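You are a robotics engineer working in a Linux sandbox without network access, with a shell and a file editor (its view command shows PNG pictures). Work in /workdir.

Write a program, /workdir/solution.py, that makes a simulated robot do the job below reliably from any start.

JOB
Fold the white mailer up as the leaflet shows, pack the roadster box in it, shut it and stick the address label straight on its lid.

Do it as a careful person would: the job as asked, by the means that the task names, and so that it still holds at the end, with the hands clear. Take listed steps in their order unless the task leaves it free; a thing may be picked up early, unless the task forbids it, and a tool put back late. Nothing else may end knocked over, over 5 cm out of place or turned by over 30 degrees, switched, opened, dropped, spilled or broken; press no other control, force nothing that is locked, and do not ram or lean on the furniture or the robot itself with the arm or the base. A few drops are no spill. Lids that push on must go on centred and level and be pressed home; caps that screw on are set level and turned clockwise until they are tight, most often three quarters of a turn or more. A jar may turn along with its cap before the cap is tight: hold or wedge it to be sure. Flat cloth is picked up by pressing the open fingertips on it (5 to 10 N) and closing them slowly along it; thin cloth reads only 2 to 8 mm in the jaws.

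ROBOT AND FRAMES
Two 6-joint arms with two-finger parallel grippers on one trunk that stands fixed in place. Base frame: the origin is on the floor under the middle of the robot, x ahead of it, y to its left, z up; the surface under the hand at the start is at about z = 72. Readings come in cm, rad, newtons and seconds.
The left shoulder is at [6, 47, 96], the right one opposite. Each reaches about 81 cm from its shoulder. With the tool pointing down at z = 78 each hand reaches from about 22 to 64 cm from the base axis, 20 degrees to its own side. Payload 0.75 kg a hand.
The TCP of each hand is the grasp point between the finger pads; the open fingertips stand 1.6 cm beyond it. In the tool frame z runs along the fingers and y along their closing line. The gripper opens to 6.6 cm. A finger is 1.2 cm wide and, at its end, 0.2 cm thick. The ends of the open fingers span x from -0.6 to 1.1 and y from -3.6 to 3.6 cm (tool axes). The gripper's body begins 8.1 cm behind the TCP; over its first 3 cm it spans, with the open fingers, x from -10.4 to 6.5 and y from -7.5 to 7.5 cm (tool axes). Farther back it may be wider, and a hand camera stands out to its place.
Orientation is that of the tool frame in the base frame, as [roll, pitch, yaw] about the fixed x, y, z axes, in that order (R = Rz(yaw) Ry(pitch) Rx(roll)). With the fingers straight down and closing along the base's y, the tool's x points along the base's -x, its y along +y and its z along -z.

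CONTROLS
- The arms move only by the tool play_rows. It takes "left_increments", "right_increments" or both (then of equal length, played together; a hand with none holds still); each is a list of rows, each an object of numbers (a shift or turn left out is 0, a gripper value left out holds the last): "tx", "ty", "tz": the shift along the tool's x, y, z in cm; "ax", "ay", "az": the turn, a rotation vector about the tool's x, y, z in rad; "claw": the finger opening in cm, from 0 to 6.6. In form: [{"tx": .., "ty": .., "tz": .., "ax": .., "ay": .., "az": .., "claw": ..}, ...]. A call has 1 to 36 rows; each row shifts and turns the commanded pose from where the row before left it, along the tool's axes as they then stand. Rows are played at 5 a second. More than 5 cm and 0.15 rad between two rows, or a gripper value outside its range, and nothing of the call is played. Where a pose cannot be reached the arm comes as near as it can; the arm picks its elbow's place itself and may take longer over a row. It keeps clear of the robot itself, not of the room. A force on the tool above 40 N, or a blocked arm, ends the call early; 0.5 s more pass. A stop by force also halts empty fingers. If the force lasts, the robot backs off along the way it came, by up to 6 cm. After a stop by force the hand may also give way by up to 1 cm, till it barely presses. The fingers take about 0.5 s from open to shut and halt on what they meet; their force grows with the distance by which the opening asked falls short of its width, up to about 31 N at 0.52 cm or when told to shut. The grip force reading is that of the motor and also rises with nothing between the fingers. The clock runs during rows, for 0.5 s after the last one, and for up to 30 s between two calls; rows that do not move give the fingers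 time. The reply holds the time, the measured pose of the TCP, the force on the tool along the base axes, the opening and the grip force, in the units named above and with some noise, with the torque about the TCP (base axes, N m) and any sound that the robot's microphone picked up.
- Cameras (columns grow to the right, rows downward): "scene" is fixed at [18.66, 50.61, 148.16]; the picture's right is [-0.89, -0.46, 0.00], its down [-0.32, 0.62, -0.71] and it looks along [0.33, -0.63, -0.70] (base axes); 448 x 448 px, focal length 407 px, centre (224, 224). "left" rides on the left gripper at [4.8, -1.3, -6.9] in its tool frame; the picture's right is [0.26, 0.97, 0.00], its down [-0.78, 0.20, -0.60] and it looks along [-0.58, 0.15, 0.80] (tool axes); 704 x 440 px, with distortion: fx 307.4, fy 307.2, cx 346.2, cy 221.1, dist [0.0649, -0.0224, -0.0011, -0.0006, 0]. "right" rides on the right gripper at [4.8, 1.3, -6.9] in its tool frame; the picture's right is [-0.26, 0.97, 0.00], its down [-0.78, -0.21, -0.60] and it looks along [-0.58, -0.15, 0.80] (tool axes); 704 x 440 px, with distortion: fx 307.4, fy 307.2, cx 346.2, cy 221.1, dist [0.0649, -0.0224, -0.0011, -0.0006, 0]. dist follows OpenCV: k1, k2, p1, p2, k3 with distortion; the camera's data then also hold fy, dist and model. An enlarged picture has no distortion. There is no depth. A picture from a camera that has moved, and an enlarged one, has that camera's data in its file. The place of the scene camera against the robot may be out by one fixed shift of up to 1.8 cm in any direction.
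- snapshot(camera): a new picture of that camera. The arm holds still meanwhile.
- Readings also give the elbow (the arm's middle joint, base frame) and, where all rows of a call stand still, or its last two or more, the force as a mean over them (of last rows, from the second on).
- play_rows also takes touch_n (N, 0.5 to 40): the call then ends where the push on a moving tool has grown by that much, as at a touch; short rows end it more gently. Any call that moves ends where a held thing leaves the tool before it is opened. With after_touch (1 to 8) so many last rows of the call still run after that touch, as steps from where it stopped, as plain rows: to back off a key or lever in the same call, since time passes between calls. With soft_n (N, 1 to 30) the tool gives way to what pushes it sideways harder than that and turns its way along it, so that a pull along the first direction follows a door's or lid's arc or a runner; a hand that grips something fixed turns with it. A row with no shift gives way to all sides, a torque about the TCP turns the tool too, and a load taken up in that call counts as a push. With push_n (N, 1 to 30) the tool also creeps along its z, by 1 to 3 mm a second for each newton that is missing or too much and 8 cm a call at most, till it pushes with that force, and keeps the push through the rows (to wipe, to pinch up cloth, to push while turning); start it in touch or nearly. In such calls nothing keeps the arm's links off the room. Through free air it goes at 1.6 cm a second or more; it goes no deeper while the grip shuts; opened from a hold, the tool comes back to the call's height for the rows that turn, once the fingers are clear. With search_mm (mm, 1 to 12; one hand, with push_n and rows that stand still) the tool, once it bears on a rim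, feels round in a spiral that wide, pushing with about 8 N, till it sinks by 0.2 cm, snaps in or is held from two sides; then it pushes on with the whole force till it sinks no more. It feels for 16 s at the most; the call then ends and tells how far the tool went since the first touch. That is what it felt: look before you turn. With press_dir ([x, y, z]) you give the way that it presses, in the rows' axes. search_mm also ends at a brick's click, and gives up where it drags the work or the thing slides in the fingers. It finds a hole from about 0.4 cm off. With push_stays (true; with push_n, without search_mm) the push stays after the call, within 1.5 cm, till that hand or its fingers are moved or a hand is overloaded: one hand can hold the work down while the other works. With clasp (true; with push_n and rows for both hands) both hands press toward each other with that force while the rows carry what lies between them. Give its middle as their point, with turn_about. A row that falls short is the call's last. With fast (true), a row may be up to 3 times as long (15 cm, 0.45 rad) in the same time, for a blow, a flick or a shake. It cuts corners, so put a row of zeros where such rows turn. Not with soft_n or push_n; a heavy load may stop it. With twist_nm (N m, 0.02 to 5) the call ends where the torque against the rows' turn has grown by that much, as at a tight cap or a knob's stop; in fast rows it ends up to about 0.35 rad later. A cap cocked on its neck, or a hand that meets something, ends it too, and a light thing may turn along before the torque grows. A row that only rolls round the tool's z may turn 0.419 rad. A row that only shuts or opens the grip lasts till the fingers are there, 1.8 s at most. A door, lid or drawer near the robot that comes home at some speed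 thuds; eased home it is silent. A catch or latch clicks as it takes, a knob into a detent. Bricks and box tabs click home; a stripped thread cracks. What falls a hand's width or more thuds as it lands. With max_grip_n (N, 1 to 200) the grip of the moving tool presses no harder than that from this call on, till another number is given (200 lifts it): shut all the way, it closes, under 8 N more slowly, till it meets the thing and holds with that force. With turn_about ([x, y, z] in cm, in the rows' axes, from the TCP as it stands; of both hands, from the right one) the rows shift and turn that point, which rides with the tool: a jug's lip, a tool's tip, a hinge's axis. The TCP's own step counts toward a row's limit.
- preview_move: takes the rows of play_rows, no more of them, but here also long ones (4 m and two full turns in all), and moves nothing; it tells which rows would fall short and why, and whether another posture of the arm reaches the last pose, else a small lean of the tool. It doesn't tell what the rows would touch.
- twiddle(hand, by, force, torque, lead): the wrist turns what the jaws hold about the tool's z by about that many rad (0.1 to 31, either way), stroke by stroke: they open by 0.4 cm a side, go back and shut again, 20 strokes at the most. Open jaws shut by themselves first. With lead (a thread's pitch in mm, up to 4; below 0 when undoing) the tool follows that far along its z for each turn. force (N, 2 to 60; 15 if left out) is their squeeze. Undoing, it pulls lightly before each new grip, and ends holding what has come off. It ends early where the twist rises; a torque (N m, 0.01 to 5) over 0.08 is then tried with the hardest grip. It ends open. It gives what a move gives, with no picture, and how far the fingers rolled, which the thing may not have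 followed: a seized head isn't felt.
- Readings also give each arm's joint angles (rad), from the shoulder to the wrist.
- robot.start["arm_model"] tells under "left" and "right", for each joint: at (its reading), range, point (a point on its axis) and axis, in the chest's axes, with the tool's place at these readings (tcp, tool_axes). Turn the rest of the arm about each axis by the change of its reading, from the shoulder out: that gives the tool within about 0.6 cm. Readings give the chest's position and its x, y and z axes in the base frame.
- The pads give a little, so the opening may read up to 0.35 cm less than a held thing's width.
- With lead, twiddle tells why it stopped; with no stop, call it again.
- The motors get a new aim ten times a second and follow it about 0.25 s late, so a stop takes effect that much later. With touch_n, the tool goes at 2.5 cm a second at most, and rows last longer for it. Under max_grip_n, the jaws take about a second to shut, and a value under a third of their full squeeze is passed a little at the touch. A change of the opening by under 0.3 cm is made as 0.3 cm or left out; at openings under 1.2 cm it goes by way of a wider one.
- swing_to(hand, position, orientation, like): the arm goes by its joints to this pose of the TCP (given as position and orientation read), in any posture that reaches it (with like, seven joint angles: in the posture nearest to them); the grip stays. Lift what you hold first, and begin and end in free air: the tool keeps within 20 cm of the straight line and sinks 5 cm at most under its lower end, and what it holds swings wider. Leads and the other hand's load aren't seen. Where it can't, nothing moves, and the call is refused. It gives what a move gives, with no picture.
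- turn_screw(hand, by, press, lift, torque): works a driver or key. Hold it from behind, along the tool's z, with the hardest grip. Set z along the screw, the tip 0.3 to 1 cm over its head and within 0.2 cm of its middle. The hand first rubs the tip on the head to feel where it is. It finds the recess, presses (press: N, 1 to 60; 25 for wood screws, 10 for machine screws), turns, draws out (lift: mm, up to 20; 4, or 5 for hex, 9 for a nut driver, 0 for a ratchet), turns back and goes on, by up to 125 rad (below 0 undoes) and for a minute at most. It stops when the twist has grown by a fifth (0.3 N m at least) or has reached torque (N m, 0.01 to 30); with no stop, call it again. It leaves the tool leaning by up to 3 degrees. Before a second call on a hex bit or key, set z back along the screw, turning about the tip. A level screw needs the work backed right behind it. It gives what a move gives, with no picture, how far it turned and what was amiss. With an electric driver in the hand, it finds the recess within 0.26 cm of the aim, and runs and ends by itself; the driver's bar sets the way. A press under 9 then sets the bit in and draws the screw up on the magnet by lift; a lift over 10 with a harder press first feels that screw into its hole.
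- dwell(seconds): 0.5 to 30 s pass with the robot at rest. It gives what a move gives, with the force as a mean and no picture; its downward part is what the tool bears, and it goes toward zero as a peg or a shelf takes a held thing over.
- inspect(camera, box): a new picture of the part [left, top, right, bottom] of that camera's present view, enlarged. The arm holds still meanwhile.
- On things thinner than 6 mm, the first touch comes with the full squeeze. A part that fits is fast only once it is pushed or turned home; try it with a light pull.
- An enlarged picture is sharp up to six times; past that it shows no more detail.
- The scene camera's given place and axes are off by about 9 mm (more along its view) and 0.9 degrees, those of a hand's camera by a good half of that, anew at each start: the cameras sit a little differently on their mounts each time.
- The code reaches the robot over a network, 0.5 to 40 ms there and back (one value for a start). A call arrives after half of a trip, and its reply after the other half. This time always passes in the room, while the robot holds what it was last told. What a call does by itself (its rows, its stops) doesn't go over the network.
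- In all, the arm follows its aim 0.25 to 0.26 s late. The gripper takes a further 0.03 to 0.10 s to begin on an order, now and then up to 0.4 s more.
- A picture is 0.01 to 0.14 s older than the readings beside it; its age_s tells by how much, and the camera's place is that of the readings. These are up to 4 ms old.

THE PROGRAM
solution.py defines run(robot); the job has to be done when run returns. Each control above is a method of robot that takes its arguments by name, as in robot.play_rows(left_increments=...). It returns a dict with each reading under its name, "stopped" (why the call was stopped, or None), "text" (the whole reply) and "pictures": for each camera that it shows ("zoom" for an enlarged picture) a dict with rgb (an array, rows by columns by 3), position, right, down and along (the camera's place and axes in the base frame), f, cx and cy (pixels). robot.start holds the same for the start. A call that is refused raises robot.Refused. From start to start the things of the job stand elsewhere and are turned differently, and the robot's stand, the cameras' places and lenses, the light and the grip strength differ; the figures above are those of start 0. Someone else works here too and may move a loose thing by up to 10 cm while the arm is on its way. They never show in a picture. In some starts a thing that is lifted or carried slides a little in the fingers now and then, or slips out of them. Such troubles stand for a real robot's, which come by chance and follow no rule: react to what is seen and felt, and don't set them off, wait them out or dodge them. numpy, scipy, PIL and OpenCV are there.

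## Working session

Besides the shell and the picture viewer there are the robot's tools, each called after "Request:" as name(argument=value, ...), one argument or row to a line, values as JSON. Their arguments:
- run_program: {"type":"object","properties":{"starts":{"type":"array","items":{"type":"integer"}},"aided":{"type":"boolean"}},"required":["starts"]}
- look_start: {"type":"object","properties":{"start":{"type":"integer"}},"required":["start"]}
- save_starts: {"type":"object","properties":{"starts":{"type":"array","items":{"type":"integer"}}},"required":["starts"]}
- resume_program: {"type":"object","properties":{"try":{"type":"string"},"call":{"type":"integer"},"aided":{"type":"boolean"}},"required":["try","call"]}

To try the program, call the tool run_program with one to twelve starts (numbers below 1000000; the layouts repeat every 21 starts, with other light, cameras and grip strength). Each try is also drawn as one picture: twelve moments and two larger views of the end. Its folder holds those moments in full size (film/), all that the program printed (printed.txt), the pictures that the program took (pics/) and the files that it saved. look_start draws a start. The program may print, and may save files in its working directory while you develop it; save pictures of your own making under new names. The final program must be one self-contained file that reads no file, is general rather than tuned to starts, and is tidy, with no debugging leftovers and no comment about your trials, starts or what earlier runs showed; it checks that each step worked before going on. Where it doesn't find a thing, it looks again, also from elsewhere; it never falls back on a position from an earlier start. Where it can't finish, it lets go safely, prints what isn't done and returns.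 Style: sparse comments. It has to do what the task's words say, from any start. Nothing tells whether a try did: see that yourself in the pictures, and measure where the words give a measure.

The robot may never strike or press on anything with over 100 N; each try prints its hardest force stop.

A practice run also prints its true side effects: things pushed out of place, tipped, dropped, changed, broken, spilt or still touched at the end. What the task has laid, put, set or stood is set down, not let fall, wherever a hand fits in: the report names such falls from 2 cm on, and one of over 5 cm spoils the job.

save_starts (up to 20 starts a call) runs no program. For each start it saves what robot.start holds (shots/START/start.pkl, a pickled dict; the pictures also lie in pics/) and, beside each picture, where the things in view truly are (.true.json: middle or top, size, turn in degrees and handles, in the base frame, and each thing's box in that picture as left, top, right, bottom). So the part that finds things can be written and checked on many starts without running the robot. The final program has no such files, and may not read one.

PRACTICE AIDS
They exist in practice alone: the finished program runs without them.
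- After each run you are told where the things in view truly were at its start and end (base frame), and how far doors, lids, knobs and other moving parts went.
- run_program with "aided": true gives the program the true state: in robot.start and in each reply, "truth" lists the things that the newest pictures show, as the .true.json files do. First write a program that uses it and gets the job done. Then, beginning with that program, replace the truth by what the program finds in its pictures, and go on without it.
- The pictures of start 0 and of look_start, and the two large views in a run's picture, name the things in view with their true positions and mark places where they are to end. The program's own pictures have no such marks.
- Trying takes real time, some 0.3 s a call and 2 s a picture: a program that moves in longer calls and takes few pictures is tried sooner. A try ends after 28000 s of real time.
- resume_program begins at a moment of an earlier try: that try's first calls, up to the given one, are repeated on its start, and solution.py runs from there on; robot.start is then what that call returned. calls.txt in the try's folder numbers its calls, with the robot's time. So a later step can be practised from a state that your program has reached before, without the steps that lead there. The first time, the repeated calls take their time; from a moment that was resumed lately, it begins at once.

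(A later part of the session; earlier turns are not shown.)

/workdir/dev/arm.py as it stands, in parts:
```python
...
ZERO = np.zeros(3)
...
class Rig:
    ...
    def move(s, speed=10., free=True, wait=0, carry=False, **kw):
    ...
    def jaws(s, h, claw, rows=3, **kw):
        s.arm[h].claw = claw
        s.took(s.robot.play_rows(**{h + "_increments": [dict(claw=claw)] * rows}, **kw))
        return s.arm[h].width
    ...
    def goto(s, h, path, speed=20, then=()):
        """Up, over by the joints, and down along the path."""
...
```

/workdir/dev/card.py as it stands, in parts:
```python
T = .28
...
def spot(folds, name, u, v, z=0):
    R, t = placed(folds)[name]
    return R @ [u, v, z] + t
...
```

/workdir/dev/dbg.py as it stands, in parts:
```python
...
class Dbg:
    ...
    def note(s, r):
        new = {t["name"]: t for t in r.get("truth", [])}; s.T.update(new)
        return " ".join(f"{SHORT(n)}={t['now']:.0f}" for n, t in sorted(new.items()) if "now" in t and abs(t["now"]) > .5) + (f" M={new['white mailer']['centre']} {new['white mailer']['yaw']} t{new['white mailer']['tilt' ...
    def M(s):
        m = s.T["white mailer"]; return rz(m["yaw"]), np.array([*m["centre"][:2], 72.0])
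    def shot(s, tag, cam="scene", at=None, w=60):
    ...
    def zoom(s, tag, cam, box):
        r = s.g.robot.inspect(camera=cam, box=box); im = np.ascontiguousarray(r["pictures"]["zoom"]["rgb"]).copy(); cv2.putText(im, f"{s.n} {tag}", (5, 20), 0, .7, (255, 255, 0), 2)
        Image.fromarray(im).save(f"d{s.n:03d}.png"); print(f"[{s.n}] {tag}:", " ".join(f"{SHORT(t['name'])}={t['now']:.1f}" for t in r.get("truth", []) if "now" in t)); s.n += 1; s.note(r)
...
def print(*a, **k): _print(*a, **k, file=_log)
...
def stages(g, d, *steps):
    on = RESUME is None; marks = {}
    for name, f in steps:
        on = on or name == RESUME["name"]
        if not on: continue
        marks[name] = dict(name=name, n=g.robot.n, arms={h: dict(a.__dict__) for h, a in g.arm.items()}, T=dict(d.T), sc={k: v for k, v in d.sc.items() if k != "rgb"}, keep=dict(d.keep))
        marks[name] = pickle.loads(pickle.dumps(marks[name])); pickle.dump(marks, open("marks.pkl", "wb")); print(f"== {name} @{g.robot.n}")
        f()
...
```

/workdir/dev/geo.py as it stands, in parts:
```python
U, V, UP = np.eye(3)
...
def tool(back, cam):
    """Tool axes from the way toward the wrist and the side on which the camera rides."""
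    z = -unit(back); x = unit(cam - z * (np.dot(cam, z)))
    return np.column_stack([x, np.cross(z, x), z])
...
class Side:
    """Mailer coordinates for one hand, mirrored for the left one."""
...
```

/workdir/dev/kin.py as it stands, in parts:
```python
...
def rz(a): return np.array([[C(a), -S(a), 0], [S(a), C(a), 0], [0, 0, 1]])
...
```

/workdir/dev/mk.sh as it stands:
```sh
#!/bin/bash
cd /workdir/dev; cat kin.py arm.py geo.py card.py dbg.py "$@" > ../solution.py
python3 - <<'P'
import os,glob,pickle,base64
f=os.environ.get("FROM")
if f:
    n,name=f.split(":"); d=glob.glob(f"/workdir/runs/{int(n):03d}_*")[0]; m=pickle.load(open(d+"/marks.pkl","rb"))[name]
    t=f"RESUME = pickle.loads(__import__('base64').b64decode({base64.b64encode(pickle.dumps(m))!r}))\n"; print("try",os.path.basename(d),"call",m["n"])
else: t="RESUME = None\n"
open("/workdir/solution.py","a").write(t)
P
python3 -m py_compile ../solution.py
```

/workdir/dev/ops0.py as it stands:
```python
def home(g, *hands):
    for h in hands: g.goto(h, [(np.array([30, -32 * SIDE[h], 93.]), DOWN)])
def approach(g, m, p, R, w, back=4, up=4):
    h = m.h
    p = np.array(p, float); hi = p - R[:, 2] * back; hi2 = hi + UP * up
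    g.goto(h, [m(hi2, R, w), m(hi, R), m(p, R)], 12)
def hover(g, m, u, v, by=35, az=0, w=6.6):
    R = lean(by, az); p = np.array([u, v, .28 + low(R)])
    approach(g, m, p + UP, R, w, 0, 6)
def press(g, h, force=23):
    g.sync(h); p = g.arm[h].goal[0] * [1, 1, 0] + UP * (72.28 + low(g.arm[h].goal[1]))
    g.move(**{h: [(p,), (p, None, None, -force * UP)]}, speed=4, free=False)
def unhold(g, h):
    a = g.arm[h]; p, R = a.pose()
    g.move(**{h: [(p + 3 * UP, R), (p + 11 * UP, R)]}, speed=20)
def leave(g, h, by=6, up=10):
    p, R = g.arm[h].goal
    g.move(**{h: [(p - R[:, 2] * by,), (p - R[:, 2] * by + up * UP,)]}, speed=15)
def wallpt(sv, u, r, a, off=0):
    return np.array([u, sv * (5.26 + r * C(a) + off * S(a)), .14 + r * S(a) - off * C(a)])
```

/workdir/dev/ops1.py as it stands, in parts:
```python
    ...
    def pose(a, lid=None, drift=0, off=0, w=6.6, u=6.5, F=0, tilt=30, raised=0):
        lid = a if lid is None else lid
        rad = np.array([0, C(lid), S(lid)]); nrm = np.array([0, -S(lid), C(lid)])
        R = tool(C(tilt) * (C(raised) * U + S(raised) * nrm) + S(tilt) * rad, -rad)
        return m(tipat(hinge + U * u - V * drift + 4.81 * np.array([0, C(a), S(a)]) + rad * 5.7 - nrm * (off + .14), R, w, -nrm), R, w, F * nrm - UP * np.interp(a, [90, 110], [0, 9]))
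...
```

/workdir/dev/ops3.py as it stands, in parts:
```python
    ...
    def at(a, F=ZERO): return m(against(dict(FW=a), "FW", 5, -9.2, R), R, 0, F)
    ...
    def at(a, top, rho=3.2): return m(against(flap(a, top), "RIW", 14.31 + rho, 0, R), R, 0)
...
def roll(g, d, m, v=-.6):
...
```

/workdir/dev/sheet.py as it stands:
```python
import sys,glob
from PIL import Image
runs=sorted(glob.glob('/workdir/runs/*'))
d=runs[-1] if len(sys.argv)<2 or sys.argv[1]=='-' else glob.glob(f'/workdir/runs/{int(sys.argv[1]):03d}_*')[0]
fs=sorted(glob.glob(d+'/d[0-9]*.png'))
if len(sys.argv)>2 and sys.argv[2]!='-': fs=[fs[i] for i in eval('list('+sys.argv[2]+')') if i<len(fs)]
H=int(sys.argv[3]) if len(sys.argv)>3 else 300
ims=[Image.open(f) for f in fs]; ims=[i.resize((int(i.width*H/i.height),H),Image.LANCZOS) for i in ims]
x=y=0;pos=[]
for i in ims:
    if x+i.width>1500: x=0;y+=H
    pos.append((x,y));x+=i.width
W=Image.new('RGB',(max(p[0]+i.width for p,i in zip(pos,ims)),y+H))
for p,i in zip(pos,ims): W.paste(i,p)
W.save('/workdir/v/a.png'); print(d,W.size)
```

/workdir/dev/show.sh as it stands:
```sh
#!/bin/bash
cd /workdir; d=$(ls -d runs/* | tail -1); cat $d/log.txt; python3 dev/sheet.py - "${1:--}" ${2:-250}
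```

View /workdir/v/a.png

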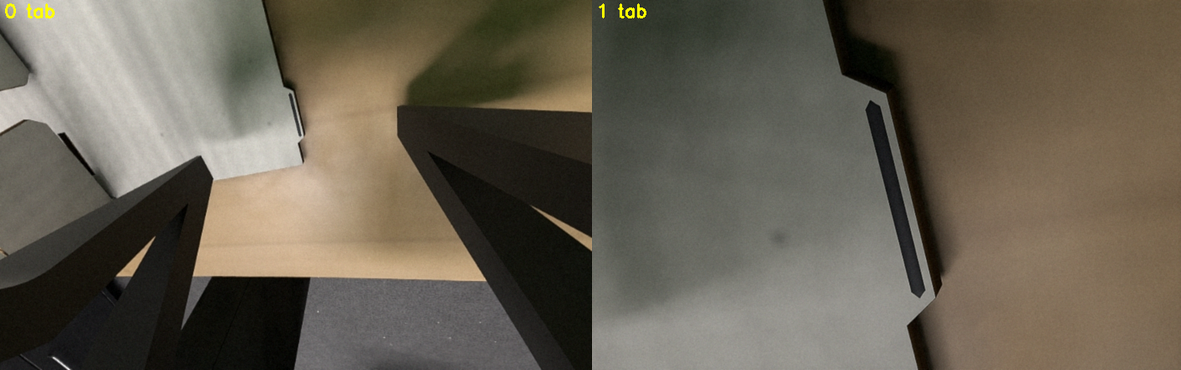

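```bash
cd /workdir; cat > dev/e13.py <<'E'
def tabpos(d):
    a, b, c = [d.T["white mailer right " + n]["now"] for n in ("outer wall", "wall top", "inner wall")]
    p = spot(dict(ROW=a, RWT=b, RIW=c), "RIW", 14.31 + 4.75, 0, .14); return f"ROW {a:.1f} RWT {b:.1f} RIW {c:.1f} sum {a + b + c:.1f} bead u {p[0]:.3f} low {p[2] - .15:.3f}"
def go(g, d):
    m = Side(d.M(), 1); h = m.h; R = tool([0, -.12, 1], V)
    def fin():
        def look(tag): d.note(g.robot.snapshot(camera="scene")); print(tag, tabpos(d), "w", g.arm[h].width, "grip", g.last[h + "_gripper_force"])
        look("")
        for w in (1.5, 1.2):
            g.move(**{h: [m([8.97 - max(w, .96) / 2, -.6, 2.1], R, w)]}, speed=3, free=False, wait=3); look(w)
        for a in range(2, 20, 2):
            g.move(**{h: [m([8.45, -.6, 2.1 - a * .04], rz(a) @ R)]}, speed=1, free=False, wait=2); look(a)
        d.zoom("tab", "left", [225, 110, 320, 160])
        for a in range(16, -1, -4):
            g.move(**{h: [m([8.45, -.6, 1.3], rz(a) @ R)]}, speed=1, free=False, wait=2); look(a)
        d.zoom("tab", "left", [225, 110, 320, 160])
    stages(g, d, ("roll", lambda: roll(g, d, m)), ("fin", fin))
E
FROM=72:fin dev/mk.sh ops0.py ops1.py ops2.py ops3.py e13.py
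```

```text
try 072_start8 call 184
```

Request:
resume_program(
  try="072_start8",
  call=184,
  aided=true,
)

```text
start 8: the program ran to its end; ended at 334 s after 39 calls; force stops 0; side effects: parcel back is still touched; parcel right inner is still touched; parcel left dust is still touched; picture: runs/074_start8/film.png
truly, at the start (base frame, cm): white mailer middle [37.9, -1.5, 72.1], turned -85.0 degrees; roadster box middle [53.6, 31.9, 73.7], turned 41.0 degrees; white mailer inside top [38.3, -1.5, 72.3], turned -85.0 degrees; address label middle [52.9, -34.6, 79.5], turned -79.0 degrees; white mailer left outer wall middle [36.9, 9.7, 72.1], turned to -0.0 degrees (shut 90.0, open 0.0); white mailer left wall top middle [36.6, 12.4, 72.1], turned to 0.0 degrees (shut 90.0, open 0.0); white mailer left front ear middle [29.4, 8.5, 72.1], turned to -0.0 degrees (shut 90.0, open 0.0); white mailer left inner wall middle [36.4, 15.1, 72.1], turned to 0.0 degrees (shut 90.0, open 0.0); white mailer left back ear middle [44.4, 9.9, 72.1], turned to 0.0 degrees (shut 90.0, open 0.0); white mailer right front ear middle [31.3, -12.9, 72.1], turned to -0.0 degrees (shut 90.0, open 0.0); white mailer front wall middle [30.3, -2.2, 72.1], turned to 0.0 degrees (shut 90.0, open 0.0); white mailer right outer wall middle [38.9, -12.7, 72.1], turned to -0.0 degrees (shut 90.0, open 0.0); white mailer right wall top middle [39.1, -15.4, 72.1], turned to 0.0 degrees (shut 90.0, open 0.0); white mailer right inner wall middle [39.4, -18.1, 72.1], turned to 0.0 degrees (shut 90.0, open 0.0); white mailer back wall middle [45.5, -0.8, 72.1], turned to -0.0 degrees (shut 90.0, open 0.0); white mailer left lid wing middle [52.2, 9.2, 72.1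], turned to 0.0 degrees (shut 90.0, open 0.0)
truly, at the end (base frame, cm): white mailer middle [36.8, 0.5, 72.2], turned -89.0 degrees; roadster box middle [53.6, 31.9, 73.7], turned 41.0 degrees; white mailer inside top [37.2, 0.5, 72.3], turned -89.0 degrees; address label middle [52.9, -34.6, 79.5], turned -79.0 degrees; white mailer right inner wall middle [36.9, -7.5, 74.9], turned to 108.4 degrees (shut 90.0, open 0.0); white mailer right outer wall middle [36.9, -8.4, 74.6], turned to 89.7 degrees (shut 90.0, open 0.0); white mailer right front ear middle [33.6, -8.1, 74.7], turned to 89.4 degrees (shut 90.0, open 0.0); white mailer right wall top middle [36.9, -8.0, 77.1], turned to 67.2 degrees (shut 90.0, open 0.0); white mailer left back ear middle [41.9, 11.3, 74.4], turned to -1.2 degrees (shut 90.0, open 0.0); white mailer right back ear middle [39.9, -8.0, 74.4], turned to 89.5 degrees (shut 90.0, open 0.0); white mailer left lid wing middle [42.9, 10.0, 82.1], turned to 4.0 degrees (shut 90.0, open 0.0); white mailer left outer wall middle [36.6, 11.7, 72.2], turned to 1.0 degrees (shut 90.0, open 0.0); white mailer left wall top middle [36.6, 14.5, 72.2], turned to 1.3 degrees (shut 90.0, open 0.0); white mailer back wall middle [42.0, 0.6, 74.6], turned to 91.5 degrees (shut 90.0, open 0.0); white mailer front wall middle [31.2, 0.4, 74.5], turned to 82.0 degrees (shut 90.0, open 0.0); white mailer lid middle [43.1, 0.6, 81.9], turned to -14.5 degrees (shut 90.0, open 0.0)
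truly, parts that move: white mailer left outer wall turns from 90 (shut) to 0 (open) degrees: -0 at the start, -0 to 1 on the way, 1 at the end; white mailer left wall top turns from 90 (shut) to 0 (open) degrees: 0 at the start, 0 to 1.3 on the way, 1.3 at the end; white mailer left front ear turns from 90 (shut) to 0 (open) degrees: -0 at the start, -0 to -0 on the way, -0 at the end; white mailer left inner wall turns from 90 (shut) to 0 (open) degrees: 0 at the start, 0 to 0 on the way, 0 at the end; white mailer left back ear turns from 90 (shut) to 0 (open) degrees: 0 at the start, -1.2 to 0 on the way, -1.2 at the end; white mailer right front ear turns from 90 (shut) to 0 (open) degrees: -0 at the start, -0 to 91.8 on the way, 89.4 at the end; white mailer front wall turns from 90 (shut) to 0 (open) degrees: 0 at the start, 0 to 82 on the way, 82 at the end; white mailer right outer wall turns from 90 (shut) to 0 (open) degrees: -0 at the start, -0 to 90.3 on the way, 89.7 at the end
```

```bash
cd /workdir; dev/show.sh - 370
```

```text
== fin @184
 ROW 88.7 RWT 73.5 RIW 90.5 sum 252.7 bead u 6.879 low 0.462 w 1.78 grip 2.5
1.5 ROW 90.3 RWT 71.9 RIW 99.5 sum 261.7 bead u 7.472 low 0.298 w 1.33 grip 4.8
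  ! 188 stopped in row 3 (right hand): the held thing left the tool
slip stopped in row 3 (right hand): the held thing left the tool; the commanded pose is now the measured one
1.2 ROW 90.2 RWT 68.3 RIW 108.5 sum 267.0 bead u 7.932 low 0.296 w 1.08 grip 1.9
2 ROW 89.9 RWT 68.7 RIW 109.4 sum 268.0 bead u 8.039 low 0.291 w 1.05 grip 1.7
4 ROW 89.9 RWT 68.7 RIW 110.0 sum 268.6 bead u 8.089 low 0.290 w 1.08 grip 2.4
6 ROW 89.9 RWT 68.6 RIW 110.4 sum 268.9 bead u 8.115 low 0.290 w 1.08 grip 2.1
8 ROW 90.0 RWT 68.6 RIW 110.8 sum 269.4 bead u 8.147 low 0.288 w 1.12 grip 3.0
10 ROW 90.0 RWT 68.5 RIW 111.3 sum 269.8 bead u 8.181 low 0.289 w 1.12 grip 3.6
12 ROW 90.0 RWT 68.2 RIW 111.7 sum 269.9 bead u 8.190 low 0.293 w 1.15 grip 4.6
14 ROW 90.0 RWT 68.0 RIW 112.0 sum 270.0 bead u 8.200 low 0.295 w 1.15 grip 29.0
16 ROW 90.0 RWT 67.4 RIW 112.5 sum 269.9 bead u 8.194 low 0.301 w 1.15 grip 29.8
18 ROW 90.0 RWT 66.8 RIW 113.1 sum 269.9 bead u 8.197 low 0.308 w 1.19 grip 30.7
[0] tab: RIW=113.1 ROW=90.0 RWT=66.8 RFE=89.6 LBE=-1.2 RBE=89.5 LLW=3.9 LOW=1.0 LWT=1.3 BW=91.6 RLW=-0.4 FW=81.9
16 ROW 90.0 RWT 68.1 RIW 111.9 sum 270.0 bead u 8.199 low 0.294 w 1.15 grip 29.9
12 ROW 90.1 RWT 68.0 RIW 112.0 sum 270.1 bead u 8.199 low 0.294 w 1.08 grip 27.2
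8 ROW 90.2 RWT 67.7 RIW 112.2 sum 270.1 bead u 8.191 low 0.296 w 0.98 grip 23.9
4 ROW 89.7 RWT 66.8 RIW 108.6 sum 265.1 bead u 7.826 low 0.328 w 1.33 grip 0.9
0 ROW 89.7 RWT 67.2 RIW 108.4 sum 265.3 bead u 7.840 low 0.323 w 1.23 grip 1.0
[1] tab: RIW=108.4 ROW=89.7 RFE=89.4 RWT=67.2 LBE=-1.2 RBE=89.5 LLW=4.0 LOW=1.0 LWT=1.3 BW=91.5 FW=82.0 LID=-14.5
/workdir/runs/074_start8 (1178, 370)
```

```bash
cd /workdir; cat runs/070*/log.txt | head -20; cat runs/071*/log.txt | tail -12; cat > dev/e14.py <<'E'
def go(g, d):
    m = Side(d.M(), 1); h = m.h; R = tool([0, -.12, 1], V)
    def fin():
        def look(tag): d.note(g.robot.snapshot(camera="scene")); print(tag, tabpos(d), "w", g.arm[h].width, "grip", g.last[h + "_gripper_force"]); d.at(h)
        for w in (1.5, 0):
            g.move(**{h: [m([8.97 - max(w, .96) / 2, -.6, 1.5], R, w)]}, speed=3, free=False, wait=3); look(w)
        g.arm[h].claw = 1.3
        g.move(**{h: [m([8.49, -.6, 1.5], R)]}, speed=3, free=False, wait=3); look("loose")
        g.move(**{h: [m([8.49, -.6, 6], R), m([8.35, -.6, 6], R, 0), m([8.35, -.6, 5.3], R, 0, -5 * UP)]}, speed=8, free=False, wait=1); look("on")
        for F in (12, 20, 28, 34):
            g.move(**{h: [m([8.35, -.6, 5.2], R, 0, -F * UP)]}, speed=4, free=False, wait=3); look(F)
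        d.zoom("tab", "left", [225, 110, 320, 160])
        g.move(**{h: [m([8.35, -.6, 8], R)]}, speed=5, free=False, wait=5); look("off")
        d.zoom("tab", "left", [225, 110, 320, 160])
    stages(g, d, ("roll", lambda: roll(g, d, m)), ("fin", fin))
E
FROM=72:fin dev/mk.sh ops0.py ops1.py ops2.py ops3.py e13.py e14.py
```

```text
t: 322.5
left_position: [44.44, 10.15, 77.19]
left_orientation: [-3.138, 1.082, 1.674]
left_force: [1.1, -0.3, 23.2]
left_moment: [-0.02, -0.05, 0.1]
left_grip_width: 0.17
left_gripper_force: 33.0
left_joint angles: [0.483, 0.815, 0.0, 1.78, 1.798, 0.859, -2.529]
left_elbow: [28.9, 34.89, 112.21]
right_position: [35.23, -7.32, 81.44]
right_orientation: [-3.033, -0.138, -0.014]
right_force: [0.2, 0.6, 2.7]
right_moment: [-0.06, 0.04, 0.01]
right_grip_width: 0.0
right_gripper_force: 24.1
right_joint angles: [0.956, 0.569, 0.0, 1.602, -0.073, 0.805, -2.133]
right_elbow: [18.2, -29.71, 118.09]
right joints allow a turn about the tool's z of: [5.061, -0.873]
chest position: [-0.01, -0.0, 96.01]
chest axes: [[1.0, 0.0, 0.0003], [0.0, 1.0, 0.0001], [-0.0003, -0.0001, 1.0]]
[4] shut: BW=91 FW=83 LBE=-1 LLW=6 LOW=1 LID=-16 RBE=90 RFE=90 RIW=95 ROW=90 RWT=74 M=[36.7, 0.4, 72.1] -90.0 t0
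  ! 190 stopped in row 3 (right hand): the held thing left the tool
slip stopped in row 3 (right hand): the held thing left the tool; the commanded pose is now the measured one
    3.4 r tip [ 8.46 -0.39  2.2 ] err [-0.03  0.11  0.3 ] F [ 5.  -3.5  4. ] w 0.91
[5] shut: BW=92 FW=83 LBE=-1 LLW=4 LOW=1 LID=-15 RBE=90 RFE=90 RIW=109 ROW=90 RWT=71 M=[36.8, 0.4, 72.1] -90.0 t0
    32.9 r tip [ 8.46 -0.48  2.19] err [-0.03  0.12  0.29] F [ 6.1 -4.4  5.9] w 0.8
[6] shut: BW=92 FW=83 LBE=-1 LLW=4 LOW=1 LID=-15 RBE=90 RFE=90 RIW=109 ROW=90 RWT=71 M=[36.8, 0.4, 72.1] -90.0 t0
[7] done: BW=92 LBE=-1 LLW=4 LOW=1 LWT=1 LID=-15 RFE=81 RIW=63 ROW=52 RWT=47 M=[36.8, 0.4, 72.2] -90.0 t0
[8] done: BW=92 LBE=-1 LLW=4 LOW=1 LWT=1 LID=-15 RFE=81 RIW=63 ROW=52 RWT=47 M=[36.8, 0.4, 72.2] -90.0 t0
[9] later: BW=92 LBE=-1 LLW=4 LOW=1 LWT=1 LID=-15 RFE=81 RIW=63 ROW=52 RWT=47 M=[36.8, 0.4, 72.2] -90.0 t0
[10] later: BW=92 LBE=-1 LFE=-4 LLW=4 LOW=1 LWT=1 LID=-15 RFE=81 RIW=63 RWT=47 M=[36.7, 0.4, 72.2] -90.0 t0
[11] later: BW=92 LBE=-1 LFE=-4 LLW=4 LOW=1 LWT=1 LID=-15 RFE=81 RIW=63 RWT=47 M=[36.7, 0.4, 72.2] -90.0 t0
try 072_start8 call 184
```

Request:
resume_program(
  try="072_start8",
  call=184,
  aided=true,
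)

```text
start 8: the program ran to its end; ended at 317 s after 20 calls; force stops 0; side effects: parcel back is still touched; parcel right side is still touched; parcel right inner is still touched; parcel left dust is still touched; picture: runs/075_start8/film.png
truly, at the start (base frame, cm): white mailer middle [37.9, -1.5, 72.1], turned -85.0 degrees; roadster box middle [53.6, 31.9, 73.7], turned 41.0 degrees; white mailer inside top [38.3, -1.5, 72.3], turned -85.0 degrees; address label middle [52.9, -34.6, 79.5], turned -79.0 degrees; white mailer left outer wall middle [36.9, 9.7, 72.1], turned to -0.0 degrees (shut 90.0, open 0.0); white mailer left wall top middle [36.6, 12.4, 72.1], turned to 0.0 degrees (shut 90.0, open 0.0); white mailer left front ear middle [29.4, 8.5, 72.1], turned to -0.0 degrees (shut 90.0, open 0.0); white mailer left inner wall middle [36.4, 15.1, 72.1], turned to 0.0 degrees (shut 90.0, open 0.0); white mailer left back ear middle [44.4, 9.9, 72.1], turned to 0.0 degrees (shut 90.0, open 0.0); white mailer right front ear middle [31.3, -12.9, 72.1], turned to -0.0 degrees (shut 90.0, open 0.0); white mailer front wall middle [30.3, -2.2, 72.1], turned to 0.0 degrees (shut 90.0, open 0.0); white mailer right outer wall middle [38.9, -12.7, 72.1], turned to -0.0 degrees (shut 90.0, open 0.0); white mailer right wall top middle [39.1, -15.4, 72.1], turned to 0.0 degrees (shut 90.0, open 0.0); white mailer right inner wall middle [39.4, -18.1, 72.1], turned to 0.0 degrees (shut 90.0, open 0.0); white mailer back wall middle [45.5, -0.8, 72.1], turned to -0.0 degrees (shut 90.0, open 0.0); white mailer left lid wing middle [52.2, 9.2, 72.1], turned to 0.0 degrees (shut 90.0, open 0.0)
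truly, at the end (base frame, cm): white mailer middle [36.2, 0.1, 73.1], turned -91.0 degrees; roadster box middle [53.6, 31.9, 73.7], turned 41.0 degrees; white mailer inside top [36.6, 0.1, 73.3], turned -91.0 degrees; address label middle [52.9, -34.6, 79.5], turned -79.0 degrees; white mailer right wall top middle [36.4, -8.0, 78.7], turned to 56.3 degrees (shut 90.0, open 0.0); white mailer left back ear middle [41.6, 10.9, 74.3], turned to -1.3 degrees (shut 90.0, open 0.0); white mailer right inner wall middle [36.3, -7.8, 76.5], turned to 120.7 degrees (shut 90.0, open 0.0); white mailer right outer wall middle [36.2, -8.5, 76.2], turned to 90.5 degrees (shut 90.0, open 0.0); white mailer right front ear middle [32.9, -8.2, 76.5], turned to 89.9 degrees (shut 90.0, open 0.0); white mailer right back ear middle [39.1, -8.3, 75.8], turned to 89.9 degrees (shut 90.0, open 0.0); white mailer left lid wing middle [42.6, 10.1, 82.1], turned to 6.4 degrees (shut 90.0, open 0.0); white mailer left outer wall middle [36.3, 11.3, 72.4], turned to 3.1 degrees (shut 90.0, open 0.0); white mailer back wall middle [41.5, 0.2, 75.3], turned to 91.9 degrees (shut 90.0, open 0.0); white mailer right lid wing middle [42.6, -8.7, 83.4], turned to -0.4 degrees (shut 90.0, open 0.0); white mailer front wall middle [30.7, 0.3, 75.7], turned to 82.0 degrees (shut 90.0, open 0.0); white mailer left inner wall middle [36.4, 16.7, 72.4], turned to 0.2 degrees (shut 90.0, open 0.0)
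truly, parts that move: white mailer left outer wall turns from 90 (shut) to 0 (open) degrees: -0 at the start, -0 to 3.1 on the way, 3.1 at the end; white mailer left wall top turns from 90 (shut) to 0 (open) degrees: 0 at the start, 0 to 1.3 on the way, 1.3 at the end; white mailer left front ear turns from 90 (shut) to 0 (open) degrees: -0 at the start, -0 to -0 on the way, -0 at the end; white mailer left inner wall turns from 90 (shut) to 0 (open) degrees: 0 at the start, 0 to 0.2 on the way, 0.2 at the end; white mailer left back ear turns from 90 (shut) to 0 (open) degrees: 0 at the start, -1.3 to 0 on the way, -1.3 at the end; white mailer right front ear turns from 90 (shut) to 0 (open) degrees: -0 at the start, -0 to 92.1 on the way, 89.9 at the end; white mailer front wall turns from 90 (shut) to 0 (open) degrees: 0 at the start, 0 to 82 on the way, 82 at the end; white mailer right outer wall turns from 90 (shut) to 0 (open) degrees: -0 at the start, -0 to 90.5 on the way, 90.5 at the end
```

```bash
cd /workdir; dev/show.sh - 370
```

```text
== fin @184
1.5 ROW 90.4 RWT 72.4 RIW 98.2 sum 261.0 bead u 7.404 low 0.299 w 1.4 grip 6.0
     r tip [ 8.2  -0.31  2.13] err [-0.12  0.29  0.63] F [ 2.2 -0.4 10.7] w 1.4
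0 ROW 90.1 RWT 68.8 RIW 111.2 sum 270.1 bead u 8.196 low 0.285 w 0.84 grip 25.5
     r tip [ 8.47 -0.26  2.1 ] err [-0.12  0.34  0.6 ] F [-4.4  2.8  0. ] w 0.84
loose ROW 89.6 RWT 68.1 RIW 107.6 sum 265.3 bead u 7.845 low 0.314 w 1.29 grip 0.5
     r tip [ 8.44 -0.31  2.09] err [-0.15  0.29  0.59] F [-3.7  2.2 -2.2] w 1.29
on ROW 90.5 RWT 60.2 RIW 119.0 sum 269.7 bead u 8.170 low 0.373 w 0.8 grip 32.9
     r tip [ 8.34 -0.81  4.83] err [-0.01 -0.31 -0.47] F [-2.   1.4  1.1] w 0.8
12 ROW 90.5 RWT 60.3 RIW 119.2 sum 270.0 bead u 8.195 low 0.372 w 0.77 grip 32.6
     r tip [ 8.44 -0.94  4.26] err [ 0.09 -0.54 -0.94] F [-5.8  3.1  2.3] w 0.77
20 ROW 90.5 RWT 60.2 RIW 119.2 sum 269.9 bead u 8.187 low 0.373 w 0.77 grip 32.6
     r tip [ 8.46 -0.98  4.21] err [ 0.11 -0.58 -0.99] F [-6.2  4.2  6. ] w 0.77
28 ROW 90.5 RWT 60.2 RIW 119.3 sum 270.0 bead u 8.195 low 0.373 w 0.77 grip 32.8
     r tip [ 8.47 -0.99  4.18] err [ 0.12 -0.59 -1.02] F [-9.3  7.1 12.5] w 0.77
34 ROW 90.5 RWT 60.2 RIW 119.3 sum 270.0 bead u 8.195 low 0.373 w 0.77 grip 32.8
     r tip [ 8.48 -0.9   4.17] err [ 0.13 -0.6  -1.03] F [-11.3   9.   18.5] w 0.77
[0] tab: RWT=60.2 LBE=-1.2 RIW=119.3 ROW=90.5 RFE=89.9 RBE=89.9 LLW=2.9 LOW=1.1 BW=91.8 RLW=-0.4 FW=82.0 LIW=0.2
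off ROW 90.5 RWT 56.3 RIW 120.7 sum 267.5 bead u 8.012 low 0.417 w 0.8 grip 33.3
     r tip [ 8.17 -0.64  5.88] err [ 0.12 -0.78 -2.12] F [ -7.2   2.9 -16.7] w 0.8
[1] tab: RWT=56.3 LBE=-1.3 RIW=120.7 ROW=90.5 RFE=89.9 RBE=89.9 LLW=6.4 LOW=3.1 BW=91.9 RLW=-0.4 FW=82.0 LIW=0.2
/workdir/runs/075_start8 (1178, 370)
```

```bash
cd /workdir; cat > dev/e14.py <<'E'
def peek(g, d, h, P, tag, w=45):
    c = g.robot.snapshot(camera=h)["pictures"][h]; x = P - c["position"]
    px = np.array([x @ c["right"], x @ c["down"]]) / (x @ c["along"]) * c["f"] + [c["cx"], c["cy"]]
    px = np.clip(px, [w * 1.3, w], [704 - w * 1.3, 440 - w])
    d.zoom(tag, h, [int(px[0] - w * 1.3), int(px[1] - w), int(px[0] + w * 1.3), int(px[1] + w)])
def go(g, d):
    m = Side(d.M(), 1); h = m.h
    def look():
        home(g, "left")
        R = tool([0, -.5, 1], V)
        g.goto(h, [m([8.2, -2.6, 8], R, 6.6), m([8.2, -2.6, 1.5], R, 6.6)]); d.shot("slot", cam=h); peek(g, d, h, m([8.1, -2.65, .28])[0], "slot", 60)
        g.move(**{h: [m([14, -2.6, 1.5], R)]}); d.shot("top", cam=h)
        g.move(**{h: [m([18.5, -2.6, 1.5], R)]}); peek(g, d, h, m([18.9, -2.65, .28])[0], "tab", 60)
    stages(g, d, ("sweep", look))
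E
dev/mk.sh ops0.py ops1.py ops2.py ops3.py e14.py
```

```text
(no output)
```

Request:
run_program(
  starts=[8],
  aided=true,
)

```text
start 8: the program ran to its end; ended at 10 s after 13 calls; force stops 0; side effects: none; picture: runs/076_start8/film.png
truly, at the start (base frame, cm): white mailer middle [37.9, -1.5, 72.1], turned -85.0 degrees; roadster box middle [53.6, 31.9, 73.7], turned 41.0 degrees; white mailer inside top [38.3, -1.5, 72.3], turned -85.0 degrees; address label middle [52.9, -34.6, 79.5], turned -79.0 degrees; white mailer left outer wall middle [36.9, 9.7, 72.1], turned to -0.0 degrees (shut 90.0, open 0.0); white mailer left wall top middle [36.6, 12.4, 72.1], turned to 0.0 degrees (shut 90.0, open 0.0); white mailer left front ear middle [29.4, 8.5, 72.1], turned to -0.0 degrees (shut 90.0, open 0.0); white mailer left inner wall middle [36.4, 15.1, 72.1], turned to 0.0 degrees (shut 90.0, open 0.0); white mailer left back ear middle [44.4, 9.9, 72.1], turned to 0.0 degrees (shut 90.0, open 0.0); white mailer right front ear middle [31.3, -12.9, 72.1], turned to -0.0 degrees (shut 90.0, open 0.0); white mailer front wall middle [30.3, -2.2, 72.1], turned to 0.0 degrees (shut 90.0, open 0.0); white mailer right outer wall middle [38.9, -12.7, 72.1], turned to -0.0 degrees (shut 90.0, open 0.0); white mailer right wall top middle [39.1, -15.4, 72.1], turned to 0.0 degrees (shut 90.0, open 0.0); white mailer right inner wall middle [39.4, -18.1, 72.1], turned to 0.0 degrees (shut 90.0, open 0.0); white mailer back wall middle [45.5, -0.8, 72.1], turned to -0.0 degrees (shut 90.0, open 0.0); white mailer left lid wing middle [52.2, 9.2, 72.1], turned to 0.0 degrees (shut 90.0, open 0.0)
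truly, at the end (base frame, cm): white mailer middle [37.9, -1.5, 72.1], turned -85.0 degrees; roadster box middle [53.6, 31.9, 73.7], turned 41.0 degrees; white mailer inside top [38.3, -1.5, 72.3], turned -85.0 degrees; address label middle [52.9, -34.6, 79.5], turned -79.0 degrees; white mailer right inner wall middle [39.4, -18.1, 72.1], turned to 0.0 degrees (shut 90.0, open 0.0); white mailer right wall top middle [39.1, -15.4, 72.1], turned to 0.0 degrees (shut 90.0, open 0.0); white mailer right outer wall middle [38.9, -12.7, 72.1], turned to -0.0 degrees (shut 90.0, open 0.0); white mailer right front ear middle [31.3, -12.9, 72.1], turned to -0.0 degrees (shut 90.0, open 0.0); white mailer right back ear middle [46.3, -11.5, 72.1], turned to 0.0 degrees (shut 90.0, open 0.0); white mailer front wall middle [30.3, -2.2, 72.1], turned to 0.0 degrees (shut 90.0, open 0.0); white mailer right lid wing middle [53.9, -9.5, 72.1], turned to 0.0 degrees (shut 90.0, open 0.0); white mailer back wall middle [45.5, -0.8, 72.1], turned to -0.0 degrees (shut 90.0, open 0.0); label feeder middle [57.1, -33.7, 75.7], turned -79.0 degrees; white mailer lid middle [53.0, -0.2, 72.1], turned to -0.0 degrees (shut 90.0, open 0.0); white mailer left inner wall middle [36.4, 15.1, 72.1], turned to 0.0 degrees (shut 90.0, open 0.0); white mailer left outer wall middle [36.9, 9.7, 72.1], turned to -0.0 degrees (shut 90.0, open 0.0)
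truly, parts that move: white mailer left outer wall turns from 90 (shut) to 0 (open) degrees: -0 at the start, -0 to -0 on the way, -0 at the end; white mailer left wall top turns from 90 (shut) to 0 (open) degrees: 0 at the start, 0 to 0 on the way, 0 at the end; white mailer left front ear turns from 90 (shut) to 0 (open) degrees: -0 at the start, -0 to -0 on the way, -0 at the end; white mailer left inner wall turns from 90 (shut) to 0 (open) degrees: 0 at the start, 0 to 0 on the way, 0 at the end; white mailer left back ear turns from 90 (shut) to 0 (open) degrees: 0 at the start, 0 to 0 on the way, 0 at the end; white mailer right front ear turns from 90 (shut) to 0 (open) degrees: -0 at the start, -0 to -0 on the way, -0 at the end; white mailer front wall turns from 90 (shut) to 0 (open) degrees: 0 at the start, 0 to 0 on the way, 0 at the end; white mailer right outer wall turns from 90 (shut) to 0 (open) degrees: -0 at the start, -0 to -0 on the way, -0 at the end
```

```bash
cd /workdir; dev/show.sh - 440
```

```text
== sweep @0
[0] slot:  M=[37.9, -1.5, 72.1] -85.0 t0
[1] slot: ROW=-0.0 RFE=-0.0 RWT=0.0 RIW=0.0 FW=0.0 RBE=0.0 BW=-0.0 RLW=0.0 LFE=-0.0 LOW=-0.0 LID=-0.0 LBE=0.0
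[2] top:  M=[37.9, -1.5, 72.1] -85.0 t0
[3] tab: RIW=0.0 RWT=0.0 ROW=-0.0 RFE=-0.0 RBE=0.0 FW=0.0 RLW=0.0 BW=-0.0 LID=-0.0 LIW=0.0 LFE=-0.0
/workdir/runs/076_start8 (1404, 880)
```

View /workdir/v/a.png

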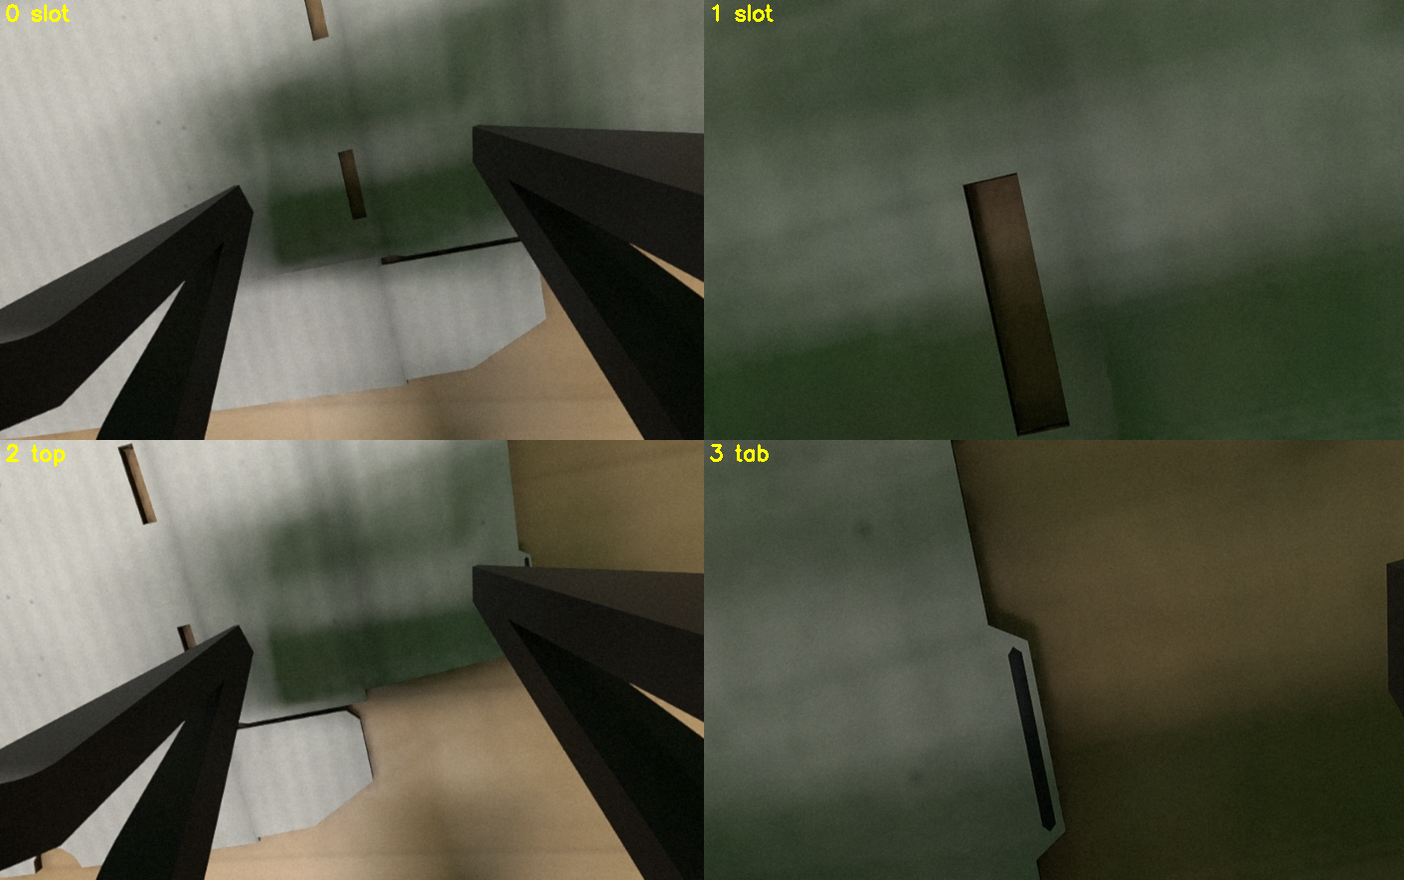

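```bash
cd /workdir; cat > dev/e14.py <<'E'
def go(g, d):
    m = Side(d.M(), 1); h = m.h; R = tool([-.05, -.12, 1], V); o = "left"
    def fin():
        def look(tag): d.note(g.robot.snapshot(camera="scene")); print(tag, tabpos(d), "w", g.arm[h].width, "grip", g.last[h + "_gripper_force"], d.T["white mailer"]["centre"]); d.at(h)
        P = g.arm[o].pose()
        g.move(**{h: [m([8.97 - .75, -.6, 2.5], R, 1.5)]}, speed=3, free=False, wait=1); look(1.5)
        def push(N, F, z=2.5, w=2.2, u=8.06): g.move(**{h: [m([u + w / 2, -.6, z], R, w, N * U - F * UP)], o: [(*P, None, m(ZERO, f=-N * U - 12 * UP)[3])]}, speed=2, free=False, wait=3); look((N, F))
        push(8, 0, w=1.8); push(14, 0); push(14, 8); push(16, 14); push(20, 20); push(22, 25)
        d.zoom("tab", "left", [225, 110, 320, 160])
        push(8, 8); push(0, 0, u=7.5)
    stages(g, d, ("roll", lambda: roll(g, d, m)), ("fin", fin))
E
FROM=72:fin dev/mk.sh ops0.py ops1.py ops2.py ops3.py e13.py e14.py
```

```text
try 072_start8 call 184
```

Request:
resume_program(
  try="072_start8",
  call=184,
  aided=true,
)

```text
start 8: the program ran to its end; ended at 312 s after 16 calls; force stops 1, the hardest at 40 N; side effects: parcel back is still touched; parcel right inner is still touched; parcel left dust is still touched; picture: runs/077_start8/film.png
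truly, at the start (base frame, cm): white mailer middle [37.9, -1.5, 72.1], turned -85.0 degrees; roadster box middle [53.6, 31.9, 73.7], turned 41.0 degrees; white mailer inside top [38.3, -1.5, 72.3], turned -85.0 degrees; address label middle [52.9, -34.6, 79.5], turned -79.0 degrees; white mailer left outer wall middle [36.9, 9.7, 72.1], turned to -0.0 degrees (shut 90.0, open 0.0); white mailer left wall top middle [36.6, 12.4, 72.1], turned to 0.0 degrees (shut 90.0, open 0.0); white mailer left front ear middle [29.4, 8.5, 72.1], turned to -0.0 degrees (shut 90.0, open 0.0); white mailer left inner wall middle [36.4, 15.1, 72.1], turned to 0.0 degrees (shut 90.0, open 0.0); white mailer left back ear middle [44.4, 9.9, 72.1], turned to 0.0 degrees (shut 90.0, open 0.0); white mailer right front ear middle [31.3, -12.9, 72.1], turned to -0.0 degrees (shut 90.0, open 0.0); white mailer front wall middle [30.3, -2.2, 72.1], turned to 0.0 degrees (shut 90.0, open 0.0); white mailer right outer wall middle [38.9, -12.7, 72.1], turned to -0.0 degrees (shut 90.0, open 0.0); white mailer right wall top middle [39.1, -15.4, 72.1], turned to 0.0 degrees (shut 90.0, open 0.0); white mailer right inner wall middle [39.4, -18.1, 72.1], turned to 0.0 degrees (shut 90.0, open 0.0); white mailer back wall middle [45.5, -0.8, 72.1], turned to -0.0 degrees (shut 90.0, open 0.0); white mailer left lid wing middle [52.2, 9.2, 72.1], turned to 0.0 degrees (shut 90.0, open 0.0)
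truly, at the end (base frame, cm): white mailer middle [36.4, 0.2, 72.2], turned -89.0 degrees; roadster box middle [53.6, 31.9, 73.7], turned 41.0 degrees; white mailer inside top [36.8, 0.2, 72.4], turned -89.0 degrees; address label middle [52.9, -34.6, 79.5], turned -79.0 degrees; white mailer right outer wall middle [36.6, -8.6, 74.7], turned to 89.8 degrees (shut 90.0, open 0.0); white mailer right inner wall middle [36.6, -8.0, 74.9], turned to 107.1 degrees (shut 90.0, open 0.0); white mailer right wall top middle [36.6, -8.3, 77.2], turned to 73.0 degrees (shut 90.0, open 0.0); white mailer right front ear middle [33.3, -8.3, 74.8], turned to 89.5 degrees (shut 90.0, open 0.0); white mailer left back ear middle [41.5, 11.1, 74.5], turned to -1.2 degrees (shut 90.0, open 0.0); white mailer right back ear middle [39.5, -8.2, 74.5], turned to 89.5 degrees (shut 90.0, open 0.0); white mailer left lid wing middle [42.5, 9.8, 82.1], turned to 2.7 degrees (shut 90.0, open 0.0); white mailer left outer wall middle [36.2, 11.5, 72.2], turned to 1.1 degrees (shut 90.0, open 0.0); white mailer left wall top middle [36.2, 14.2, 72.3], turned to 1.3 degrees (shut 90.0, open 0.0); white mailer back wall middle [41.6, 0.3, 74.7], turned to 91.3 degrees (shut 90.0, open 0.0); white mailer right lid wing middle [43.0, -9.0, 82.2], turned to -0.4 degrees (shut 90.0, open 0.0); white mailer left inner wall middle [36.1, 16.9, 72.4], turned to 0.2 degrees (shut 90.0, open 0.0)
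truly, parts that move: white mailer left outer wall turns from 90 (shut) to 0 (open) degrees: -0 at the start, -0 to 2 on the way, 1.1 at the end; white mailer left wall top turns from 90 (shut) to 0 (open) degrees: 0 at the start, 0 to 1.3 on the way, 1.3 at the end; white mailer left front ear turns from 90 (shut) to 0 (open) degrees: -0 at the start, -0 to -0 on the way, -0 at the end; white mailer left inner wall turns from 90 (shut) to 0 (open) degrees: 0 at the start, 0 to 0.2 on the way, 0.2 at the end; white mailer left back ear turns from 90 (shut) to 0 (open) degrees: 0 at the start, -1.2 to 0 on the way, -1.2 at the end; white mailer right front ear turns from 90 (shut) to 0 (open) degrees: -0 at the start, -0 to 89.5 on the way, 89.5 at the end; white mailer front wall turns from 90 (shut) to 0 (open) degrees: 0 at the start, 0 to 81.8 on the way, 81.8 at the end; white mailer right outer wall turns from 90 (shut) to 0 (open) degrees: -0 at the start, -0 to 89.9 on the way, 89.8 at the end
```

```bash
cd /workdir; dev/show.sh - 370
```

```text
== fin @184
1.5 ROW 89.1 RWT 73.1 RIW 99.4 sum 261.6 bead u 7.564 low 0.298 w 1.33 grip 3.7 [36.8, 0.5, 72.1]
     r tip [ 8.38 -0.47  2.53] err [0.06 0.13 0.03] F [ 5.1 -0.8  0.5] w 1.33
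(8, 0) ROW 89.9 RWT 69.9 RIW 110.1 sum 269.9 bead u 8.192 low 0.275 w 1.93 grip 5.7 [36.7, 0.4, 72.4]
     r tip [ 8.97 -0.47  2.71] err [0.02 0.18 0.21] F [-15.    5.3  -5.1] w 1.93
(14, 0) ROW 89.9 RWT 69.8 RIW 110.3 sum 270.0 bead u 8.201 low 0.276 w 2.48 grip 8.9 [36.7, 0.4, 72.4]
     r tip [ 9.25 -0.45  2.86] err [0.1  0.21 0.36] F [-22.5   7.4  -6.1] w 2.48
(14, 8) ROW 89.9 RWT 69.8 RIW 110.3 sum 270.0 bead u 8.201 low 0.276 w 2.52 grip 11.5 [36.6, 0.4, 72.3]
     r tip [ 9.32 -0.41  2.56] err [0.17 0.15 0.06] F [-24.8   6.6   2.6] w 2.52
(16, 14) ROW 89.9 RWT 70.4 RIW 109.7 sum 270.0 bead u 8.198 low 0.269 w 2.55 grip 12.6 [36.6, 0.4, 72.1]
     r tip [ 9.41 -0.51  2.31] err [ 0.26  0.05 -0.19] F [-27.5   9.6   7.3] w 2.55
(20, 20) ROW 89.8 RWT 72.3 RIW 107.9 sum 270.0 bead u 8.200 low 0.249 w 2.59 grip 14.1 [36.5, 0.4, 72.1]
     r tip [ 9.45 -0.41  2.28] err [ 0.3   0.05 -0.22] F [-31.6   8.8  10.6] w 2.59
  ! 197 stops so far: 1, the hardest at 40 N stopped in row 5 (right hand): the force on the tool passed its limit at 40 N (the readings are from after the stop)
STOPPED stopped in row 5 (right hand): the force on the tool passed its limit at 40 N (the readings are from after the stop); the commanded pose is now the measured one
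     l tip [-7.07  5.1   3.05] err [ 0.12 -0.56  0.06] F [ 1.8 -1.   0.7] w 0.21
     r tip [ 9.56 -0.65  2.04] err [ 0.41 -0.19 -0.46] F [-0.8 -0.7 -0.8] w 2.69
[0] stop: BW=91 LBE=-1 LLW=3 LOW=1 LWT=1 RBE=90 RFE=90 RIW=107 ROW=90 RWT=73 M=[36.4, 0.2, 72.2] -89.0 t0
[1] stop: BW=91 LBE=-1 LLW=3 LOW=1 LWT=1 RBE=90 RFE=90 RIW=107 ROW=90 RWT=73 M=[36.4, 0.2, 72.2] -89.0 t0
[2] stop: BW=91 LBE=-1 LLW=3 LOW=1 LWT=1 RBE=90 RFE=90 RIW=107 ROW=90 RWT=73 M=[36.4, 0.2, 72.2] -89.0 t0
/workdir/runs/077_start8 (962, 740)
```

```bash
cd /workdir; cat > dev/e14.py <<'E'
def go(g, d):
    m = Side(d.M(), 1); h = m.h; R = tool([-.05, -.12, 1], V); o = "left"
    def look(tag): d.note(g.robot.snapshot(camera="scene")); print(tag, tabpos(d), "w", g.arm[h].width, "grip", g.last[h + "_gripper_force"], d.T["white mailer"]["centre"], d.T["white mailer front wall"]["now"], d.T["white mailer back wall"]["now"]); d.at(h)
    def fin():
        P = g.arm[o].pose()
        g.move(**{h: [m([8.97 - .75, -.6, 2.5], R, 1.5)]}, speed=3, free=False, wait=1); look(1.5)
        def push(N, F, z=2.5, w=2.2, u=8.06): g.move(**{h: [m([u + w / 2, -.6, z], R, w, N * U - F * UP)], o: [(*P, None, m(ZERO, f=-N * U - 12 * UP)[3])]}, speed=2, free=False, wait=3); look((N, F))
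        push(8, 8, w=1.8); push(14, 22); push(4, 8)
        g.move(**{h: [m([8.5, -.6, 2.5], R, 3.5), m([8.5, -.6, 7], R, 3.5)], o: [(*P, None, -15 * UP)]}, speed=15, free=False, wait=1)
        g.jaws(h, 0, 1); look("free")
    def top():
        g.move(**{h: [m([8.35, -.6, 5.3], R, 0, -5 * UP)]}, speed=8, free=False, wait=1); look("on")
        for F in (12, 20, 28, 36):
            g.move(**{h: [m([8.35, -.6, 5.2], R, 0, -F * UP)]}, speed=4, free=False, wait=3); look(F)
        d.zoom("tab", "left", [225, 110, 320, 160])
        g.move(**{h: [m([8.35, -.6, 8], R)]}, speed=5, free=False, wait=5); look("off")
        d.zoom("tab", "left", [225, 110, 320, 160])
    stages(g, d, ("roll", lambda: roll(g, d, m)), ("fin", fin), ("top", top))
E
FROM=72:fin dev/mk.sh ops0.py ops1.py ops2.py ops3.py e13.py e14.py
```

```text
try 072_start8 call 184
```

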